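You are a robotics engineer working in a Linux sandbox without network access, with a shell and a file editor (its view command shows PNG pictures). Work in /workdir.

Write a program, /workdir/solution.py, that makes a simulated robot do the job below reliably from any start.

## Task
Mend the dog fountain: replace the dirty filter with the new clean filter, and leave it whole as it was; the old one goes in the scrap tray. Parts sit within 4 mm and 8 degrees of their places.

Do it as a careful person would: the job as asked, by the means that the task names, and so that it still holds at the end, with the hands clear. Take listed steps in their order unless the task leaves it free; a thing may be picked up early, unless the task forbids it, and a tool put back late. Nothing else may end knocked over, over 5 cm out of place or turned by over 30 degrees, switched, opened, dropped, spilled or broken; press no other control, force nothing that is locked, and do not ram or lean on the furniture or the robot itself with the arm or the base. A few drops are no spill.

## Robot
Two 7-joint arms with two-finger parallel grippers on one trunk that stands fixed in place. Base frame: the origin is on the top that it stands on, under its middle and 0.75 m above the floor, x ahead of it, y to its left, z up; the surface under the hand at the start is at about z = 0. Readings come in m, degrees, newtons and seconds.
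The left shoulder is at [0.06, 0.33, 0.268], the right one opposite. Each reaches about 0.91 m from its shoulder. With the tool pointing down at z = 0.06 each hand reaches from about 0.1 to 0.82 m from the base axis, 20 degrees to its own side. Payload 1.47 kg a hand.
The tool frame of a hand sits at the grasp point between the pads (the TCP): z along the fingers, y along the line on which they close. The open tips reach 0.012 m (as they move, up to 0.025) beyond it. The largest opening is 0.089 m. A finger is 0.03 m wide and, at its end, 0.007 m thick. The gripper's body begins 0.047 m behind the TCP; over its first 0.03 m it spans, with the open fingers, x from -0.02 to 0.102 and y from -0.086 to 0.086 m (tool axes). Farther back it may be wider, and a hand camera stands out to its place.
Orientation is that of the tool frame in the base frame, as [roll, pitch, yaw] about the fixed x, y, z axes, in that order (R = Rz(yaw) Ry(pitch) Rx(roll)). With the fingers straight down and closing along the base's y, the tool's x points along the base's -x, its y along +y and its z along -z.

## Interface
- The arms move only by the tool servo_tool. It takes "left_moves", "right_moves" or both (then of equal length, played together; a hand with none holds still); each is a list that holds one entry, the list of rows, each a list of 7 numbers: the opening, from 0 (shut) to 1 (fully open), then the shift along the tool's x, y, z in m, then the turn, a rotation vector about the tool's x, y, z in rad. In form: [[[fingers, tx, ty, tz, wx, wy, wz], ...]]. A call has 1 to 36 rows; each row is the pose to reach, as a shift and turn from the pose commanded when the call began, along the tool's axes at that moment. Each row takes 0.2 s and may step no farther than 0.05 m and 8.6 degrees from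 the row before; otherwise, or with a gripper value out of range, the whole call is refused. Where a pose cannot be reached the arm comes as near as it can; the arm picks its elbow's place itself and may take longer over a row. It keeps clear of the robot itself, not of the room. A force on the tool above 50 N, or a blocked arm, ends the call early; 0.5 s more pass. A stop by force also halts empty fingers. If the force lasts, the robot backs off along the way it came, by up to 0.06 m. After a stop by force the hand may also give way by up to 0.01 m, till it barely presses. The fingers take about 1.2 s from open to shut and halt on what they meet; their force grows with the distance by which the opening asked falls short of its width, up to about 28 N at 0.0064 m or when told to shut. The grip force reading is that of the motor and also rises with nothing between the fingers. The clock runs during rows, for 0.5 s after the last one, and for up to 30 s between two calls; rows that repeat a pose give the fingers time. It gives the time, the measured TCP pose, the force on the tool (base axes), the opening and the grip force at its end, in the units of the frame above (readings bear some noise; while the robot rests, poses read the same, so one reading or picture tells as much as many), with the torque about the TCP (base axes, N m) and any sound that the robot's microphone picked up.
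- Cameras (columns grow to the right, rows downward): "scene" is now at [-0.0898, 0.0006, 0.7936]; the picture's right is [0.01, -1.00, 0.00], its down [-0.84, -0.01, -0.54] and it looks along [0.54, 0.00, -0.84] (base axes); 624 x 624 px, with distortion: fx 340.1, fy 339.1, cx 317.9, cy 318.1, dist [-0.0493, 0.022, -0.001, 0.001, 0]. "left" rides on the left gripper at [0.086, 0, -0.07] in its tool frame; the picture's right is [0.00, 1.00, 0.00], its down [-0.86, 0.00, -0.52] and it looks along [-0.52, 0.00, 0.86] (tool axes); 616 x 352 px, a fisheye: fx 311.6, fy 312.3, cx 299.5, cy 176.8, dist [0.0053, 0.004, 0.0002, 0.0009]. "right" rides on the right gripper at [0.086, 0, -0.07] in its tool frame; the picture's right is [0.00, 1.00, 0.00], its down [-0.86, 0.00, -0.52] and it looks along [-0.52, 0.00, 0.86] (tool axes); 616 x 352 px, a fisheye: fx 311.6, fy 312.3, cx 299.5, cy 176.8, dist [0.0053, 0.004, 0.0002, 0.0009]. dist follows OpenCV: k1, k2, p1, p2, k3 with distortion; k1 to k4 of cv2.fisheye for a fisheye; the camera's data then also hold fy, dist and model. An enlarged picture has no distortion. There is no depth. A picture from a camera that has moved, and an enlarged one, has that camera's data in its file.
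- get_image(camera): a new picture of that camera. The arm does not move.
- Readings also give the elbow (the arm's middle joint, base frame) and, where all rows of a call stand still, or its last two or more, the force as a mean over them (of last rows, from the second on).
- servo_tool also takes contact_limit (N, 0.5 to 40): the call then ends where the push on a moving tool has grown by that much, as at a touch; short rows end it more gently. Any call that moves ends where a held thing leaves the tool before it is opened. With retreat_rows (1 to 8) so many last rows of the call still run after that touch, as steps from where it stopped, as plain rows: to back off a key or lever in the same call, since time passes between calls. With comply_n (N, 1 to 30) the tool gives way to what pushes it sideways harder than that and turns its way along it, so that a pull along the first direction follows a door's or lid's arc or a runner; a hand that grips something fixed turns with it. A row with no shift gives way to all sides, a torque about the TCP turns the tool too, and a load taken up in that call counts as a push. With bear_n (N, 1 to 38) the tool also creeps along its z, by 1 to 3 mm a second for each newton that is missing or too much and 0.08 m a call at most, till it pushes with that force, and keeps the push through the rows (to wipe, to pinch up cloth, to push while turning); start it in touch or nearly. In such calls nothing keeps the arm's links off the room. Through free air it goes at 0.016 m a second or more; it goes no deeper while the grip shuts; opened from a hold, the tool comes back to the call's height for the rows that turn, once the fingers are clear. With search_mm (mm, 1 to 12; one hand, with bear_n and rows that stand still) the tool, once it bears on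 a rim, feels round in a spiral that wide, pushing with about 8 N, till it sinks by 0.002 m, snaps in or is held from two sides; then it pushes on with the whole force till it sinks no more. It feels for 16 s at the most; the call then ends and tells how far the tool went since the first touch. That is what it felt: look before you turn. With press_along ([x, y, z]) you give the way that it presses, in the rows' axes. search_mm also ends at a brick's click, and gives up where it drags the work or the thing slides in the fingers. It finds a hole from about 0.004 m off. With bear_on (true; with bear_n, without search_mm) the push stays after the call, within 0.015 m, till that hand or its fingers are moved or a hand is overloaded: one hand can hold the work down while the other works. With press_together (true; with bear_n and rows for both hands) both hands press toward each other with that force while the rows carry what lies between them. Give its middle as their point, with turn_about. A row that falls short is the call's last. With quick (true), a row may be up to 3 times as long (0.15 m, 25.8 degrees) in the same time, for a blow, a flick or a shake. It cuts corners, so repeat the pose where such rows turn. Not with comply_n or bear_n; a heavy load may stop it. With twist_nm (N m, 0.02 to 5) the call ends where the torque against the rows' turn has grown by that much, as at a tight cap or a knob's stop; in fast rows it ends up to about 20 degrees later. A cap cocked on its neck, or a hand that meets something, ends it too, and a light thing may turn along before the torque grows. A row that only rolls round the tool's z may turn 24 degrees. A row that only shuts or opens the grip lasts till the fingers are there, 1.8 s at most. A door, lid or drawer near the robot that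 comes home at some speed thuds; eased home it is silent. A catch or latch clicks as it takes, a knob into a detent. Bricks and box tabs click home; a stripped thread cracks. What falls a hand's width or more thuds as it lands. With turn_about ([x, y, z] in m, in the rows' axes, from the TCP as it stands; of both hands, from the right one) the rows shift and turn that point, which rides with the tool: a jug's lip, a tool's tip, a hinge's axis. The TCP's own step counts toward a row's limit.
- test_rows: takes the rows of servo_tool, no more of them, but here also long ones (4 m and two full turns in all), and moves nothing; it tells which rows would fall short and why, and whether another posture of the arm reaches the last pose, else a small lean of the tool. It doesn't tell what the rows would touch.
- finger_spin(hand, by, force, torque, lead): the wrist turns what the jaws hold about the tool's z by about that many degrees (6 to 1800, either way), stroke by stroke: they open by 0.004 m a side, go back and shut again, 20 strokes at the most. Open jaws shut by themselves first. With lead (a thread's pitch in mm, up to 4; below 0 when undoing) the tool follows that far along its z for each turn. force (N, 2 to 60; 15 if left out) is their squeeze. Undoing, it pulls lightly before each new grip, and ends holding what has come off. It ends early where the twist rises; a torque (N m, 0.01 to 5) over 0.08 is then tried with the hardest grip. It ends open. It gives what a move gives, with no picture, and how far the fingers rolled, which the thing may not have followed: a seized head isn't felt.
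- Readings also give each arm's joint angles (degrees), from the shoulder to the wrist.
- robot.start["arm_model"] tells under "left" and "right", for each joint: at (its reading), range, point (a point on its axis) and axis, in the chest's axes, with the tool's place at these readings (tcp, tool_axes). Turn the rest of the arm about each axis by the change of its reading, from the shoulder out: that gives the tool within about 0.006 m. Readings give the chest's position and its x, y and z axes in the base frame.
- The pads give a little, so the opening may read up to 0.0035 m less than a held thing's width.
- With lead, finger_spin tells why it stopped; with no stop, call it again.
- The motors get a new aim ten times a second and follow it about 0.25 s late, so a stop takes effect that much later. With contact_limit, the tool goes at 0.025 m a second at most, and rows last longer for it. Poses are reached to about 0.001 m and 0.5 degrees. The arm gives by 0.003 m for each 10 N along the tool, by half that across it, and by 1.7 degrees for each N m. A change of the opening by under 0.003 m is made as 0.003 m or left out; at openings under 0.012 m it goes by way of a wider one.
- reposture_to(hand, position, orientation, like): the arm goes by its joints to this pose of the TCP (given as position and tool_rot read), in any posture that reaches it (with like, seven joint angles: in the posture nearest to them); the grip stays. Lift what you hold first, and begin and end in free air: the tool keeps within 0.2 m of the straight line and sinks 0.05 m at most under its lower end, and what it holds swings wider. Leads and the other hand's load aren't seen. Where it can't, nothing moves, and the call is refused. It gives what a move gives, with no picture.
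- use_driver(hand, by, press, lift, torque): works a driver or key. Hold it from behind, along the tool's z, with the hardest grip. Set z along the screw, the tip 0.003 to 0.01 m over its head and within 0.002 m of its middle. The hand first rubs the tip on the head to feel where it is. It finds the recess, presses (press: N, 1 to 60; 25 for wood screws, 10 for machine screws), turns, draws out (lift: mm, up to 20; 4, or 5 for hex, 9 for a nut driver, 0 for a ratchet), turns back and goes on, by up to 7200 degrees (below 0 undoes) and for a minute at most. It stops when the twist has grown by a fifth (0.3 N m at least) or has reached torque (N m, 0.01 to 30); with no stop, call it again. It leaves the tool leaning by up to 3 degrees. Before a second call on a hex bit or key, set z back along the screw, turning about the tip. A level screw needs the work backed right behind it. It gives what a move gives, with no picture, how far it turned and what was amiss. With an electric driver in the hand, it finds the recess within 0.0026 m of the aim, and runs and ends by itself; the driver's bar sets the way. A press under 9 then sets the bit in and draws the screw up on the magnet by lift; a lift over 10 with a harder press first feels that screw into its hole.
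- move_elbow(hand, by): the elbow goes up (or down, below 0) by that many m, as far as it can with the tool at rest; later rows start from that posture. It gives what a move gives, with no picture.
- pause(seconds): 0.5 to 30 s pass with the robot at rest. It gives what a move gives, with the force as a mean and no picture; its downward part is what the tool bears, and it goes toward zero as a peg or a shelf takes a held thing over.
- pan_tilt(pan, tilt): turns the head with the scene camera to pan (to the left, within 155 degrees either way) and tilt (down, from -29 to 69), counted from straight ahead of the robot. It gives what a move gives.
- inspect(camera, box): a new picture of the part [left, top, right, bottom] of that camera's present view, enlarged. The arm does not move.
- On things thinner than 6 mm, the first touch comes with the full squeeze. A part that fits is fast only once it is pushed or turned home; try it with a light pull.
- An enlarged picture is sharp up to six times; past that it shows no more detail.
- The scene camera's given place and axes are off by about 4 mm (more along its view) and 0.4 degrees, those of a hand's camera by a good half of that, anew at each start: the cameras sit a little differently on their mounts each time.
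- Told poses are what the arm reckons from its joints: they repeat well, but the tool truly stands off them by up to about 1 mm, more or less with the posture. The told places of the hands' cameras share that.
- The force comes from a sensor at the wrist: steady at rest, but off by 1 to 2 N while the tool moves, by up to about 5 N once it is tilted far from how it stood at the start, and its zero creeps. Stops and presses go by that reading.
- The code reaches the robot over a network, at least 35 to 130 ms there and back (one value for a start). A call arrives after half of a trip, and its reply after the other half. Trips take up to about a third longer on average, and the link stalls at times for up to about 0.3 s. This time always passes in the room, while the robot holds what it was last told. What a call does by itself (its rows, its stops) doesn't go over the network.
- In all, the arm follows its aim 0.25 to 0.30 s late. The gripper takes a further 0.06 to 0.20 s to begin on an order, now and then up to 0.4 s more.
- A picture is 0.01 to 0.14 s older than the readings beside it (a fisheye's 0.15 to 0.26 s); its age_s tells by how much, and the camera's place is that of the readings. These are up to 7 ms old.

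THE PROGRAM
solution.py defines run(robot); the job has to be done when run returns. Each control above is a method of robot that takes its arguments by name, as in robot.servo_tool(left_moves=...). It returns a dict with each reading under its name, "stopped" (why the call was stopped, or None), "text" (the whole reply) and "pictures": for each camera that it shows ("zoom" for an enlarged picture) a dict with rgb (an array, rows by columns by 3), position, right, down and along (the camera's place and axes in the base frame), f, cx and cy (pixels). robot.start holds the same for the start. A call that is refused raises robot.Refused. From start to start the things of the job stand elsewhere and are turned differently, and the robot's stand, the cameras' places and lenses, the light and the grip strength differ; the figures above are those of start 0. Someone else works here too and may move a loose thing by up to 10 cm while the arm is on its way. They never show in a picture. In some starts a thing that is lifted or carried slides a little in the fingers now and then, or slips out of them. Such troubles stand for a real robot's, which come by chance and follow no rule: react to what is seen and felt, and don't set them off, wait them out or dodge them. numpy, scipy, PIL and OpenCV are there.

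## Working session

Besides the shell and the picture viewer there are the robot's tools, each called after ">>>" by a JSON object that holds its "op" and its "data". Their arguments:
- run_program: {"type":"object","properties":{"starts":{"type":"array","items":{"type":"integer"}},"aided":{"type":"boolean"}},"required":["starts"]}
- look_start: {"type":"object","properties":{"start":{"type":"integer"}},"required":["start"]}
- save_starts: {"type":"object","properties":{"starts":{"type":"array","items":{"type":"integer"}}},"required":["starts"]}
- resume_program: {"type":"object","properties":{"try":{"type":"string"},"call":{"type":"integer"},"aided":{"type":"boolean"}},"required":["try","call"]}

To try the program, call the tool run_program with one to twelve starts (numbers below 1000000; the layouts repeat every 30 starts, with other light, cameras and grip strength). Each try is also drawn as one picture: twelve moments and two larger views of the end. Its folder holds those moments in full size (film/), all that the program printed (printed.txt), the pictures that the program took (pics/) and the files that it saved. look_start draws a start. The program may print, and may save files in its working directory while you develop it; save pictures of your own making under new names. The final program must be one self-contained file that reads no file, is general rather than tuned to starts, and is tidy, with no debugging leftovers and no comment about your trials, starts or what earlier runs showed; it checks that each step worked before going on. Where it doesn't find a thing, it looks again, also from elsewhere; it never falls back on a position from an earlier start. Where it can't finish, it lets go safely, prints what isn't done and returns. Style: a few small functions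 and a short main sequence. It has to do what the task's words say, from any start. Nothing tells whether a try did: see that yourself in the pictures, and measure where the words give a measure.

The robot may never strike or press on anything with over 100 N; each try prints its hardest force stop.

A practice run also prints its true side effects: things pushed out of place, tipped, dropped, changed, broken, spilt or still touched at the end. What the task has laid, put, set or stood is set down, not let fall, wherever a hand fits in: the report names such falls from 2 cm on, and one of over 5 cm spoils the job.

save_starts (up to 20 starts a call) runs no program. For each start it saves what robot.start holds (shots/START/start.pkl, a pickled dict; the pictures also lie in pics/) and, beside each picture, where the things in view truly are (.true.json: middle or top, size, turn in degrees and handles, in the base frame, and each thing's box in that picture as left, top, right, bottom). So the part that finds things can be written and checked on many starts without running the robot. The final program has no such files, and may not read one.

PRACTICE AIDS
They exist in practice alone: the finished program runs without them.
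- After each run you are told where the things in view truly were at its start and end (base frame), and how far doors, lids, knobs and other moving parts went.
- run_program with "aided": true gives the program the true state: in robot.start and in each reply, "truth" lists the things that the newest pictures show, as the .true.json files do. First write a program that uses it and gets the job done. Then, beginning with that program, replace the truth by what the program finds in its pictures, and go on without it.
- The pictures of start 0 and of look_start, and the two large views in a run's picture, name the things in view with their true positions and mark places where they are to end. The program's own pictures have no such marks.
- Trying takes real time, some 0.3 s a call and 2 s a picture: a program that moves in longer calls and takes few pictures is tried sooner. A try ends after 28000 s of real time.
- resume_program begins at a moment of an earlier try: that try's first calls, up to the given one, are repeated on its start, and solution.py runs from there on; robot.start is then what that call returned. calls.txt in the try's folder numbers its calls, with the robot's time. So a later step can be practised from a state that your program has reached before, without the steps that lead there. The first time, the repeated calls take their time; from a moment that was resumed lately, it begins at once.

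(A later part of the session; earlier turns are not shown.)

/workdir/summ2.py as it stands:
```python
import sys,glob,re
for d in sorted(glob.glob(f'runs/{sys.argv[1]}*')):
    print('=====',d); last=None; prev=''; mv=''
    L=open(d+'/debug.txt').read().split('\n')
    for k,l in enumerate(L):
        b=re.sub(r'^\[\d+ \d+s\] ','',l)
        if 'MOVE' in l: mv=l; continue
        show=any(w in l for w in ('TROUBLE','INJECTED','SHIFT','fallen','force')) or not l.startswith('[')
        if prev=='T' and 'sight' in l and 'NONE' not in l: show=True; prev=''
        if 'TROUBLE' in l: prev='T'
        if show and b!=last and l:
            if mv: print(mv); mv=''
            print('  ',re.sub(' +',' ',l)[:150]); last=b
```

>>> {"op": "run_program", "data": {"starts": [33,38,35,30], "aided": true}}

```text
start 33: the program ran to its end; ended at 468 s after 357 calls; force stops 0; side effects: none; picture: runs/039_start33/film.png
truly, at the start (base frame, m): clean filter middle [0.442, 0.268, 0.019], turned -34.0 degrees; drinking dish middle [0.336, 0.0, 0.114], turned -90.0 degrees; spout tube middle [0.336, 0.0, 0.144], turned -90.0 degrees; spout head middle [0.336, 0.0, 0.166], turned -90.0 degrees; fountain scrap top [0.436, -0.36, 0.01], turned -90.0 degrees; dog fountain middle [0.336, 0.0, 0.077], turned -90.0 degrees; scrap tray middle [0.436, -0.36, 0.019], turned -90.0 degrees; grey work board middle [0.366, 0.0, 0.003], turned -90.0 degrees
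truly, at the end (base frame, m): clean filter middle [0.423, 0.361, 0.019], turned -35.0 degrees; hair strainer middle [0.415, -0.094, 0.062], turned -82.0 degrees; drinking dish middle [0.304, -0.201, 0.016], turned -90.0 degrees; spout tube middle [0.51, 0.16, 0.026], turned -90.0 degrees; spout head middle [0.317, 0.201, 0.018], turned -90.0 degrees; dirty filter middle [0.336, 0.0, 0.069], turned -90.0 degrees; fountain scrap top [0.436, -0.36, 0.01], turned -90.0 degrees; scrap tray middle [0.436, -0.36, 0.019], turned -90.0 degrees; dog fountain leaflet middle [0.693, -0.362, 0.133], turned -89.0 degrees; dog fountain middle [0.336, 0.0, 0.077], turned -90.0 degrees; grey work board middle [0.366, 0.0, 0.003], turned -90.0 degrees; folded purple t-shirt middle [0.715, 0.345, 0.031], turned 91.0 degrees; folded green t-shirt middle [0.705, 0.34, 0.01], turned 89.0 degrees
Stopped because the hair strainer is not to be seen. Not done: taking the fountain apart, scrapping the dirty filter, fitting the clean filter, putting the foun
 end 357 calls 468s

start 38: the program ran to its end; ended at 830 s after 694 calls; force stops 0; side effects: none; picture: runs/039_start38/film.png
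truly, at the start (base frame, m): clean filter middle [0.333, 0.383, 0.019], turned -22.0 degrees; drinking dish middle [0.336, 0.0, 0.114], turned -90.0 degrees; spout tube middle [0.336, 0.0, 0.144], turned -90.0 degrees; spout head middle [0.336, 0.0, 0.166], turned -90.0 degrees; fountain scrap top [0.436, -0.36, 0.01], turned -90.0 degrees; dog fountain middle [0.336, 0.0, 0.077], turned -90.0 degrees; grey work board middle [0.366, 0.0, 0.003], turned -90.0 degrees; scrap tray middle [0.436, -0.36, 0.019], turned -90.0 degrees
truly, at the end (base frame, m): clean filter middle [0.333, 0.383, 0.019], turned -22.0 degrees; hair strainer middle [0.329, -0.393, 0.032], turned -92.0 degrees; drinking dish middle [0.476, -0.16, 0.016], turned -90.0 degrees; spout tube middle [0.338, 0.201, 0.026], turned -90.0 degrees; spout head middle [0.338, 0.201, 0.048], turned -90.0 degrees; dirty filter middle [0.334, 0.003, 0.069], turned -90.0 degrees; fountain scrap top [0.437, -0.36, 0.01], turned -90.0 degrees; scrap tray middle [0.437, -0.36, 0.019], turned -90.0 degrees; dog fountain leaflet middle [0.699, -0.35, 0.133], turned -87.0 degrees; dog fountain middle [0.335, 0.003, 0.077], turned -90.0 degrees; grey work board middle [0.366, 0.0, 0.003], turned -90.0 degrees; folded purple t-shirt middle [0.715, 0.345, 0.031], turned 91.0 degrees; folded green t-shirt middle [0.705, 0.34, 0.01], turned 89.0 degrees
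Stopped because the right hand cannot get to [ 0.4 -0.3  0.1]. Not done: taking the fountain apart, scrapping the dirty filter, fitting the clean filter, puttin
 end 694 calls 830s

start 35: the program ran to its end; ended at 917 s after 737 calls; force stops 0; side effects: fountain old was dropped, not set down; picture: runs/039_start35/film.png
truly, at the start (base frame, m): clean filter middle [0.363, 0.373, 0.019], turned 158.0 degrees; drinking dish middle [0.336, 0.0, 0.114], turned -90.0 degrees; spout tube middle [0.336, 0.0, 0.144], turned -90.0 degrees; spout head middle [0.336, 0.0, 0.166], turned -90.0 degrees; fountain scrap top [0.436, -0.36, 0.01], turned -90.0 degrees; dog fountain middle [0.336, 0.0, 0.077], turned -90.0 degrees; grey work board middle [0.366, 0.0, 0.003], turned -90.0 degrees; scrap tray middle [0.436, -0.36, 0.019], turned -90.0 degrees
truly, at the end (base frame, m): clean filter middle [0.363, 0.373, 0.019], turned 158.0 degrees; hair strainer middle [0.424, -0.31, 0.022], turned 88.0 degrees; drinking dish middle [0.478, -0.159, 0.016], turned -90.0 degrees; spout tube middle [0.49, 0.293, 0.026], turned -10.0 degrees; spout head middle [0.337, 0.201, 0.018], turned -90.0 degrees; dirty filter middle [0.345, -0.056, 0.091], turned 99.0 degrees; fountain scrap top [0.436, -0.36, 0.01], turned -90.0 degrees; scrap tray middle [0.436, -0.36, 0.019], turned -90.0 degrees; dog fountain middle [0.336, 0.0, 0.077], turned -90.0 degrees; dog fountain leaflet middle [0.73, -0.334, 0.133], turned -96.0 degrees; grey work board middle [0.366, 0.0, 0.003], turned -90.0 degrees; folded purple t-shirt middle [0.715, 0.345, 0.031], turned 91.0 degrees; folded green t-shirt middle [0.705, 0.34, 0.01], turned 89.0 degrees
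Stopped because the dirty filter is not in the fingers. Not done: scrapping the dirty filter, fitting the clean filter, putting the fountain together.
 end 737 calls 917s

start 30: the program ran to its end; ended at 429 s after 313 calls; force stops 0; side effects: none; picture: runs/039_start30/film.png
truly, at the start (base frame, m): clean filter middle [0.47, 0.377, 0.019], turned 171.0 degrees; drinking dish middle [0.336, 0.0, 0.114], turned -90.0 degrees; spout tube middle [0.336, 0.0, 0.144], turned -90.0 degrees; spout head middle [0.336, 0.0, 0.166], turned -90.0 degrees; fountain scrap top [0.436, -0.36, 0.01], turned -90.0 degrees; dog fountain middle [0.336, 0.0, 0.077], turned -90.0 degrees; grey work board middle [0.366, 0.0, 0.003], turned -90.0 degrees
truly, at the end (base frame, m): clean filter middle [0.47, 0.377, 0.019], turned 171.0 degrees; hair strainer middle [0.299, -0.13, 0.057], turned -82.0 degrees; drinking dish middle [0.479, -0.16, 0.016], turned -90.0 degrees; spout tube middle [0.336, 0.199, 0.026], turned -90.0 degrees; spout head middle [0.336, 0.199, 0.048], turned -90.0 degrees; dirty filter middle [0.336, 0.0, 0.069], turned -90.0 degrees; fountain scrap top [0.436, -0.36, 0.01], turned -90.0 degrees; scrap tray middle [0.436, -0.36, 0.019], turned -90.0 degrees; dog fountain middle [0.336, 0.0, 0.077], turned -90.0 degrees; dog fountain leaflet middle [0.725, -0.354, 0.133], turned -101.0 degrees; grey work board middle [0.366, 0.0, 0.003], turned -90.0 degrees; folded purple t-shirt middle [0.715, 0.345, 0.031], turned 91.0 degrees; folded green t-shirt middle [0.705, 0.341, 0.01], turned 89.0 degrees
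Stopped because the hair strainer is not to be seen. Not done: taking the fountain apart, scrapping the dirty filter, fitting the clean filter, putting the foun
 end 313 calls 429s
```

```bash
cd /workdir && cat build.sh && python summ2.py 039 | head -80; wc -l part1.py part2.py
```

```text
#!/bin/bash
cd /workdir
cat part1.py part2.py > main.py
if [ "$1" = debug ]; then cat main.py debug.py > solution.py; else cp main.py solution.py; fi
python -c "import solution" && wc -l solution.py
===== runs/039_start30
[94 119s] MOVE right drinking dish park
   [136 176s] TROUBLE the drinking dish is not in the fingers
   [136 176s] INJECTED DROP drinking dish [ 303. -199.7 22.4]
   [137 176s] TROUBLE the drinking dish is not in the fingers
   [152 195s] sight drinking dish #23 [ 303.5 -200.5 6. ] yaw -0 tilt 0.0 m 1.00 err [-0.5 -0.5 -0. ] tt 0
[199 262s] MOVE right hair strainer park
   [234 305s] TROUBLE the hair strainer is not in the fingers
   [234 305s] INJECTED DROP hair strainer [ 299.9 -185.7 195.3]
   [235 305s] TROUBLE the hair strainer is not in the fingers
   [248 321s] sight hair strainer #37 [ 320.1 -105.2 -7.2] yaw -13 tilt 0.0 m 0.44 err [ 21.1 24.8 -54.2] tt 50
   [251 335s] ! r [ 326.9 -105.5 98.2] ['stopped in row 35 (right hand): the force on the tool changed by as much as was asked; the commanded pose now ']
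   [253 336s] TROUBLE the hair strainer has moved
   [275 364s] sight hair strainer #42 [ 290.9 -103. 2. ] yaw -12 tilt 25.5 m 0.45 err [ -5.6 30.5 -46. ] tt 50
   [280 379s] TROUBLE the hair strainer has moved
   [307 420s] TROUBLE the hair strainer is not to be seen
   Stopped because the hair strainer is not to be seen. Not done: taking the fountain apart, scrapping the dirty filter, fitting the clean filter, puttin
===== runs/039_start33
[239 290s] MOVE right hair strainer park
   [277 337s] TROUBLE the hair strainer is not in the fingers
   [277 337s] INJECTED DROP hair strainer [ 457.8 -111. 194.4]
   [278 338s] TROUBLE the hair strainer is not in the fingers
   [304 378s] TROUBLE the hair strainer is not to be seen
   Stopped because the hair strainer is not to be seen. Not done: taking the fountain apart, scrapping the dirty filter, fitting the clean filter, puttin
===== runs/039_start35
[106 124s] MOVE left spout tube park
   [157 180s] TROUBLE the spout tube is not in the fingers
   [157 180s] INJECTED DROP spout tube [455.6 158.4 46.3]
   [158 181s] TROUBLE the spout tube is not in the fingers
   [173 199s] sight spout tube #22 [456.2 157.1 5.3] yaw -0 tilt 0.0 m 1.00 err [-0.8 -0.9 -0.7] tt 0
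   [173 199s] SHIFT spout tube [456.2 160.7 46.7] yaw 270 lean 35 > -35 w 24 left 0.0 clash 46
   [282 340s] ! l [425.5 238.4 55.4] ['stopped in row 9 (left hand): the force on the tool changed by as much as was asked; the commanded pose now li']
   [283 341s] ! l [425.5 238.4 55.4] ['stopped in row 1 (left hand): the force on the tool changed by as much as was asked; the commanded pose now li']
   [285 342s] TROUBLE the spout tube finds no level place
   [305 372s] ! l [519.7 213.4 55.3] ['stopped in row 9 (left hand): the force on the tool changed by as much as was asked; the commanded pose now li']
   [306 373s] ! l [520.2 213.3 55.3] ['stopped in row 1 (left hand): the force on the tool changed by as much as was asked; the commanded pose now li']
   [309 375s] TROUBLE the spout tube finds no level place
   [326 396s] sight spout tube #32 [520.1 212.3 5.1] yaw 0 tilt 0.0 m 1.00 err [ 0.1 -1.7 -0.9] tt 0
   [326 396s] SHIFT spout tube [520.1 212.3 45.4] yaw 180 lean 0 > 0 w 24 left 0.0 clash 46
[444 540s] MOVE right drinking dish park
   [483 591s] TROUBLE the drinking dish is not in the fingers
   [483 591s] INJECTED DROP drinking dish [ 304.1 -200.2 50.4]
   [484 592s] TROUBLE the drinking dish is not in the fingers
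   [500 610s] sight drinking dish #47 [ 303.6 -199.2 6.6] yaw 0 tilt 0.0 m 1.00 err [-0.4 -0.2 0.6] tt 0
[603 743s] MOVE right dirty filter scrap
   [641 788s] TROUBLE the dirty filter is not in the fingers
   [641 788s] INJECTED DROP dirty filter [367.8 -68. 201.6]
   [642 789s] TROUBLE the dirty filter is not in the fingers
   [657 806s] sight dirty filter #69 [342.8 -46.9 84.4] yaw -13 tilt 0.0 m 0.41 err [-2.2 9.1 6.4] tt 140
   [662 814s] TROUBLE the dirty filter has moved
   [678 835s] sight dirty filter #74 [ 265.1 -383.2 21.3] yaw -30 tilt 0.0 m 0.84 err [ -79.9 -327.2 -56.7] tt 140
   [682 848s] TROUBLE the dirty filter has moved
   [696 866s] sight dirty filter #77 [ 256.8 -395.8 25.1] yaw -30 tilt 0.0 m 0.91 err [ -88.2 -339.8 -52.9] tt 140
   [727 907s] TROUBLE the dirty filter is not in the fingers
   Stopped because the dirty filter is not in the fingers. Not done: scrapping the dirty filter, fitting the clean filter, putting the fountain together.
===== runs/039_start38
[93 119s] MOVE right drinking dish park
   [129 162s] TROUBLE the drinking dish is not in the fingers
   [129 162s] INJECTED DROP drinking dish [337. 0.4 199.4]
   [130 163s] TROUBLE the drinking dish is not in the fingers
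   [142 178s] sight drinking dish #21 [335.5 0.3 103.6] yaw -0 tilt 0.0 m 1.00 err [-0.5 -0.7 -0.4] tt 0
[196 244s] MOVE right hair strainer park
   [229 285s] TROUBLE the hair strainer is not in the fingers
   [229 285s] INJECTED DROP hair strainer [335.1 3.5 195.8]
   [230 285s] TROUBLE the hair strainer is not in the fingers
   [244 303s] sight hair strainer #34 [334.4 2.5 82.2] yaw -2 tilt 0.0 m 0.67 err [-0.6 -0.5 0.2] tt 0
   [279 355s] ! r [ 315.8 -321.5 54. ] ['stopped in row 9 (right hand): the force on the tool changed by as much as was asked; the commanded pose now l']
   [282 357s] TROUBLE the hair strainer finds no level place
   [405 474s] ! r [ 415.2 -241.1 63. ] ['stopped in row 6 (right hand): the force on the tool changed by as much as was asked; the commanded pose now l']
   [406 476s] ! r [ 415.4 -241.5 62.5] ['stopped in row 3 (right hand): the force on the tool changed by as much as was asked; the commanded pose now l']
   [406 476s] TROUBLE the right hand cannot get to [ 0.4 -0.2 0.1]
   [410 479s] ! r [ 415.6 -241.5 61.5] ['stopped in row 2 (right hand): the force on the tool changed by as much as was asked; the commanded pose now l']
   [430 504s] sight hair strainer #43 [ 403.7 -244.2 25.7] yaw -2 tilt 10.5 m 0.81 err [-0.1 -0.4 1.5] tt 9
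   [567 644s] TROUBLE the hair strainer finds no level place
   [623 722s] sight hair strainer #54 [ 210.7 -158.1 7.4] yaw -4 tilt 0.0 m 0.77 err [-0.3 -1.1 1.4] tt 0
   [657 779s] ! r [ 367.5 -283.2 64.8] ['stopped in row 6 (right hand): the force on the tool changed by as much as was asked; the commanded pose now l']
   [658 780s] ! r [ 367.5 -283.2 64.8] ['stopped in row 2 (right hand): the force on the tool changed by as much as was asked; the commanded pose now l']
   [658 780s] TROUBLE the right hand cannot get to [ 0.4 -0.3 0.1]
   [678 813s] ! r [ 336.9 -393. 59.2] ['stopped in row 8 (right hand): the force on the tool changed by as much as was asked; the commanded pose now l']
   [679 814s] ! r [ 337.2 -392.9 57.4] ['stopped in row 3 (right hand): the force on the tool changed by as much as was asked; the commanded pose now l']
  292 part1.py
  544 part2.py
  836 total
```

```bash
cd /workdir && cat part1.py
```

```text
"""Replace the filter of a dog fountain.

The spout, the dish and the strainer come off the fountain's stem and wait on the board, the dirty filter
goes in the scrap tray, and everything goes back on the stem over the clean filter. Every part is found by
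fitting a model of its edges to the pictures, and is threaded and pushed home by feel.
"""
from collections import namedtuple
from contextlib import contextmanager, suppress
from dataclasses import dataclass, replace
from functools import cache
from itertools import product

import cv2
import numpy as np
from scipy import ndimage
from scipy.optimize import least_squares
from scipy.spatial.transform import Rotation as Rot

MM = 0.001
UP = np.array([0.0, 0.0, 1.0])
LEVEL = np.array([1.0, 1.0, 0.0])

BOARD = 6 * MM          # top of the work board
STEM_TOP = 148 * MM     # the fountain's stem, over which the parts are threaded
TRAVEL = 230 * MM       # a hand at this height clears the whole fountain
FINGER = 25.3 * MM      # from the TCP to the shut fingertips
SPAN = 88.8 * MM        # the fingers' full opening
GIVE = 0.15 * MM        # how far a hand is moved for each newton of unwanted load


class Trouble(Exception):
    """A step did not work."""


def turned(axis, degrees):
    return Rot.from_euler(axis, degrees, degrees=True)


# ---------------------------------------------------------------------------------------------- the parts

# Colour tones, as weights of red, green and blue.
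LIGHT, GREEN, YELLOW, WARM = np.array([[0.33, 0.34, 0.33], [-0.5, 1, -0.5], [0.5, 0.5, -1], [2, 0, -2]])


def round_about(count, phase=0.0):
    """Cosines and sines of count evenly spread directions."""
    angles = (np.arange(count) + phase) * 2 * np.pi / count
    return zip(np.cos(angles), np.sin(angles))


def wall(radius, low, top, tone, count, x=0.0, y=0.0):
    """Edge points of a round wall: x, y, low and top in mm, the outward normal, and the tone that rises inward."""
    return [[x + radius * c, y + radius * s, low, top, c, s, *tone] for c, s in round_about(count, 0.5)]


def dots(count, orbit, radius, low, top):
    """Edge points of a ring of dark dots."""
    return [edge for c, s in round_about(count) for edge in wall(radius, low, top, -LIGHT, 6, orbit * c, orbit * s)]


def spokes(count, radii, half, top, tone):
    """Edge points on both sides of radial bars."""
    return [[r * c - side * half * s, r * s + side * half * c, top, top, -side * s, side * c, *tone]
            for c, s in round_about(count) for r in radii for side in (-1, 1)]


def square(half, low, top, tone):
    """Edge points of a square wall."""
    return [[half * c - along * s, half * s + along * c, low, top, c, s, *tone]
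            for c, s in round_about(4) for along in np.linspace(-0.8, 0.8, 12) * half]


def filter_edges(tone):
    return wall(55.4, 0, 12.5, tone, 72) + wall(6.5, 26, 26, -LIGHT, 24) + spokes(6, (30, 38, 46), 1.7, 12.5, LIGHT)


@dataclass(frozen=True, eq=False)
class Part:
    """What a part looks like and how it is handled; mm, degrees and newtons."""
    name: str
    edges: list
    radius: float
    face: float         # height of its main outline over its foot
    period: float       # the turn after which it looks the same
    seen: float = 0.45  # the share of its edges that a picture has to bear out
    seat: float = 6     # height of its foot when it is in its place
    width: float = 32   # where it is gripped
    grip: float = 0     # height of the fingertips over its foot
    lean: float = 0     # of the hand; a lean lets the stem pass the palm
    top: float = 0      # for a push fit, the height of the face on which it is pressed home
    waist: float = 0    # for a part that can topple, the height at which it is picked up again
    tilt: float = 0     # for the look of a toppled part, how it lies


HEAD = Part('spout head', dots(8, 18.1, 1.73, 22.9, 23.3) + wall(24.6, 13.3, 20, YELLOW, 12), 25, 22, 45, 0.7,
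            seat=154.5, width=50, grip=1, top=23, waist=16.5)
TUBE = Part('spout tube', wall(12, 0, 30, LIGHT, 40), 12, 30, 0, 0.75,
            seat=124, width=24, grip=8, top=40, waist=24)
DISH = Part('drinking dish', dots(24, 80, 2.6, 4.5, 5), 97, 5, 15, seat=104, grip=6)
STRAINER = Part('hair strainer', wall(59.7, 0, 4, GREEN, 72) + wall(6.5, 20, 20, -LIGHT, 24)
                + spokes(12, (44.5, 55.5), 1, 4, GREEN), 60, 4, 30, 0.4, seat=82, grip=10, lean=25)
DIRTY = Part('dirty filter', filter_edges(YELLOW), 55, 12.5, 60, 0.4, seat=56, grip=17.8, lean=25)
CLEAN = Part('clean filter', filter_edges(LIGHT), 55, 12.5, 60, seat=56, grip=17.8, lean=25)
BOWL = Part('bowl', wall(91.9, 97.5, 97.5, LIGHT, 96), 92, 97.5, 0)
TRAY = Part('scrap tray', square(75, 8, 25, -GREEN), 106, 25, 90)

TUBE_LENGTH = (HEAD.seat - TUBE.seat) * MM  # what the tube adds below the head
TRAY_FLOOR = 4 * MM
DISH_FLOOR = 107 * MM


def lying(part, tilt, steps):
    """The outline from above of a part made of round steps (radius, low, top, tone) that lies with its top to -x."""
    skin = np.array([[radius * c, radius * s, z, *tone] for radius, low, top, tone in steps
                     for z in np.linspace(low, top, 60) for c, s in round_about(180)])
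    skin[:, :3] = turned('y', -tilt).apply(skin[:, :3])
    shadow = np.zeros((500, 500), np.uint8)
    for cells in np.split(np.rint(skin[:, :2] * 4 + 250).astype(np.int32), len(steps)):
        cv2.fillConvexPoly(shadow, cv2.convexHull(cells), 1)
    rim = (cv2.findContours(shadow, cv2.RETR_EXTERNAL, cv2.CHAIN_APPROX_NONE)[0][0][::6, 0] - 250) / 4
    edges = []
    for place, (dx, dy) in zip(rim[1::2], rim[2::2] - rim[:-2:2]):
        gaps = np.linalg.norm(skin[:, :2] - place, axis=1)
        near = skin[gaps < gaps.min() + 0.4]
        edges.append([*place, near[:, 2].min(), near[:, 2].max(), *np.array([-dy, dx]) / np.hypot(dx, dy), *near[0, 3:]])
    return replace(part, edges=edges, radius=np.hypot(*rim.T).max(), face=np.mean(edges, axis=0)[3],
                   period=360 * bool(tilt % 180), seat=-skin[:, 2].min(), tilt=tilt)


@cache
def fallen_looks(part, on_steel):
    """The ways in which the tube, or the head with or without it, comes to lie after a fall."""
    white = WARM if on_steel else LIGHT
    if part is TUBE:
        return [lying(TUBE, tilt, [(12, 0, 30, white), (6, 30, 40, white)]) for tilt in (0, 90)]
    head = [(12, 0, 13.3, YELLOW), (24.6, 13.3, 20, YELLOW), (21, 20, 23, YELLOW)]
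    return [lying(HEAD, tilt, head) for tilt in (38, 90, 180)] + [lying(HEAD, 73, head + [(12, -30.5, 0, white)])]


# ------------------------------------------------------------------------------------------------- seeing

# foot: the middle of a part's underside; turn: its rotation; match: the share of its edges that a picture bears out.
Pose = namedtuple('Pose', 'foot turn match', defaults=[0.0])


class View:
    """A picture and the camera that took it, corrected by a shift and a turn."""

    def __init__(self, picture, shift=0.0, turn=Rot.identity()):
        self.lens, self.rgb = picture, picture['rgb'].astype(np.float32)
        self.eye = picture['position'] + shift
        self.axes = turn.apply([picture['right'], picture['down'], picture['along']])

    def pixels(self, points):
        """Where points of the base frame lie in the picture."""
        lens, k = self.lens, self.lens['dist']
        x, y, z = np.moveaxis((points - self.eye) @ self.axes.T, -1, 0)
        off_axis = np.hypot(x, y) + 1e-12
        angle = np.arctan2(off_axis, z)
        if lens['model'] == 'fisheye':
            x, y = np.array([x, y]) * angle * np.polyval([*k[::-1], 1], angle ** 2) / off_axis
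        else:
            x, y = np.array([x, y]) * np.tan(np.minimum(angle, 1.1)) / off_axis
            rr = x * x + y * y
            scale = np.polyval([k[4], k[1], k[0], 1], rr) + 2 * (k[2] * y + k[3] * x)
            x, y = x * scale + k[3] * rr, y * scale + k[2] * rr
        return np.stack([lens['f'] * x + lens['cx'], lens['fy'] * y + lens['cy']], -1)

    def colours(self, pixels):
        """The colours at a 2-d array of pixel places, NaN outside the picture."""
        return cv2.remap(self.rgb, pixels.astype(np.float32), None, cv2.INTER_LINEAR, borderValue=(np.nan,) * 3)


def yaw_of(turn):
    return turn.as_euler('xyz', degrees=True)[2]


def tilt_of(turn):
    return np.degrees(np.arccos(np.clip(turn.apply(UP)[2], -1, 1)))


def apart(place, other):
    """The level distance between places."""
    return np.linalg.norm((place - other) * LEVEL, axis=-1)


def best(poses):
    return max(poses, key=lambda pose: pose.match)


def guesses(view, part, near, span):
    """The three level poses within span of near, and as high, at which the part's main outline matches best."""
    edges = np.array([edge for edge in part.edges if part.tilt or abs(edge[3] - part.face) < 4])
    step = float(np.clip(part.radius / 35, 1, 1.5))
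    size, border = 2 * int(span / MM / step) + 1, int(part.radius / step) + 2
    line = (np.arange(size + 2 * border) - size // 2 - border) * step * MM
    feet = near + np.stack(np.meshgrid(line, line, 0.0, indexing='ij'), -1)[:, :, 0]
    image = cv2.GaussianBlur(view.colours(view.pixels(feet + UP * part.face * MM)), None, 0.9)
    tones, tone_of = np.unique(edges[:, 6:], axis=0, return_inverse=True)
    slopes = np.array([np.gradient(image @ tone) / (image.mean(-1) + 30) for tone in tones], np.float32)
    slopes = np.nan_to_num(slopes / (np.linalg.norm(slopes, axis=1, keepdims=True) + 0.02))
    yaws = np.linspace(-0.5, 0.5, int(np.radians(part.period) * part.radius / step / 2) + 2)[1:] * part.period
    scores = np.zeros((len(yaws), size, size), np.float32)
    for score, yaw in zip(scores, yaws):
        spin = turned('z', yaw).as_matrix()[:2, :2].T
        cells = np.rint(edges[:, :2] @ spin / step).astype(int) + border
        for (i, j), (nx, ny), tone in zip(cells, (edges[:, 4:6] @ spin).tolist(), tone_of.ravel()):
            score -= nx * slopes[tone, 0, i:i + size, j:j + size] + ny * slopes[tone, 1, i:i + size, j:j + size]
    top = scores.max(0)
    peaks = np.argwhere(top == ndimage.maximum_filter(top, 7))
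    peaks = peaks[np.argsort(-top[tuple(peaks.T)])[:3]]
    return [Pose(feet[i + border, j + border], turned('z', yaws[scores[:, i, j].argmax()])) for i, j in peaks]


def edge_offsets(view, pixels, normals, tones, reach):
    """How many pixels along each normal the edge of that tone lies, and how clear it is (0 to 1)."""
    along = np.arange(-reach - 1.5, reach + 1.6, 0.5)
    colours = view.colours(pixels[:, None] + along[:, None] * normals[:, None])
    level = np.einsum('nsc,nc->ns', colours, tones)
    fall = np.nan_to_num((level[:, :-4] - level[:, 4:]) / (colours.mean((1, 2))[:, None] + 30))
    along = along[2:-2]
    at = 1 + np.argmax((np.cbrt(fall) * (1 - 0.3 * (along / reach) ** 2))[:, 1:-1], axis=1)
    before, peak, after = (fall[np.arange(len(at)), at + k] for k in (-1, 0, 1))
    between = np.clip((after - before) / np.maximum(2 * peak - before - after, 1e-6), -2, 2)
    return along[at] + 0.25 * between, np.clip(peak / 0.04 - 0.3, 0, 1)


def refined(view, part, pose, free, reach):
    """One round of fitting a pose to the edges that lie within reach pixels of it."""
    edges = np.array(part.edges)
    axes = np.eye(6)[['xyzXYZ'.index(name) for name in free]]
    eye = pose.turn.inv().apply(view.eye - pose.foot) / MM
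    facing = ((eye[:2] - edges[:, :2]) * edges[:, 4:6]).sum(1) > 0
    points = np.c_[edges[:, :2], np.where(facing, edges[:, 2], edges[:, 3])] * MM

    def changed(change):
        shift, spin = np.split(change @ axes, 2)
        return pose.foot + shift * MM, Rot.from_rotvec(spin, degrees=True) * pose.turn

    def gaps(change):
        foot, turn = changed(change)
        return ((view.pixels(foot + turn.apply(points)) - pixels) * normals).sum(1) - offsets

    pixels = view.pixels(pose.foot + pose.turn.apply(points))
    tangents = view.pixels(pose.foot + pose.turn.apply(points + np.cross(UP, edges[:, 4:7] * LEVEL) * 1e-5)) - pixels
    normals = tangents[:, ::-1] * [-1, 1] / np.linalg.norm(tangents, axis=1, keepdims=True)
    offsets, clear = edge_offsets(view, pixels, normals, edges[:, 6:], reach)
    change = least_squares(lambda change: np.r_[clear * gaps(change), 0.05 * change], np.zeros(len(free)),
                           loss='cauchy', f_scale=reach / 6, max_nfev=12).x
    return Pose(*changed(change), np.mean(clear * (abs(gaps(change)) < 0.9)))


def fitted(view, part, pose, free='xyzZ'):
    """The pose fitted to the part's edges; free names the shifts (x, y, z) and turns (X, Y, Z) that may change."""
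    for reach in (5, 3, 2, 1.5):
        pose = refined(view, part, pose, free, reach)
    return pose


def locate(view, part, near, span, free='xyzZ'):
    """The best pose of a part that stands within span of near."""
    return best(fitted(view, part, guess, free) for guess in guesses(view, part, near, span))


def locate_fallen(views, part, floor, span):
    """The pose that all views bear out best, of a small part that lies any way up within span of a point of a floor."""
    poses = []
    for look, view in product(fallen_looks(part, bool(floor[2] > 0.1)), views):
        foot, turn, _ = pose = locate(view, look, floor + UP * look.seat * MM, span, 'xyZ')
        match = np.mean([refined(other, look, pose, 'xy', 1.5).match for other in views])
        poses.append(Pose(foot, turn * turned('y', -look.tilt), match))
    return best(poses)


def untwisted(part, pose, last):
    """Of the poses in which a part looks the same, the one that is turned least from the last."""
    twist = yaw_of(last.turn.inv() * pose.turn)
    twist = part.period * round(twist / part.period) if part.period else twist
    return pose._replace(turn=pose.turn * turned('z', -twist))


def in_fingers(view, part, pose):
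    """The pose of a held part, which may have slid, twisted or swung a little from the given one."""
    pivot = pose.foot + pose.turn.apply(UP) * (part.grip + 7) * MM
    swings = [turned('y', angle) for angle in (0, -5, 5, -11, 11)]
    starts = [Pose(pivot + swing.apply(pose.foot - pivot) - UP * slide * MM, swing * pose.turn)
              for slide in (0, 3, 7) for swing in swings]
    starts += [guesses(view, part, pose.foot - UP * slide * MM, 0.008)[0] for slide in range(0, 12, 2)]
    found = untwisted(part, best(fitted(view, part, start, 'xyzXYZ') for start in starts), pose)
    if tilt_of(found.turn * pose.turn.inv()) > 2:
        return found
    return fitted(view, part, Pose(found.foot, turned('z', yaw_of(found.turn * pose.turn.inv())) * pose.turn))
```

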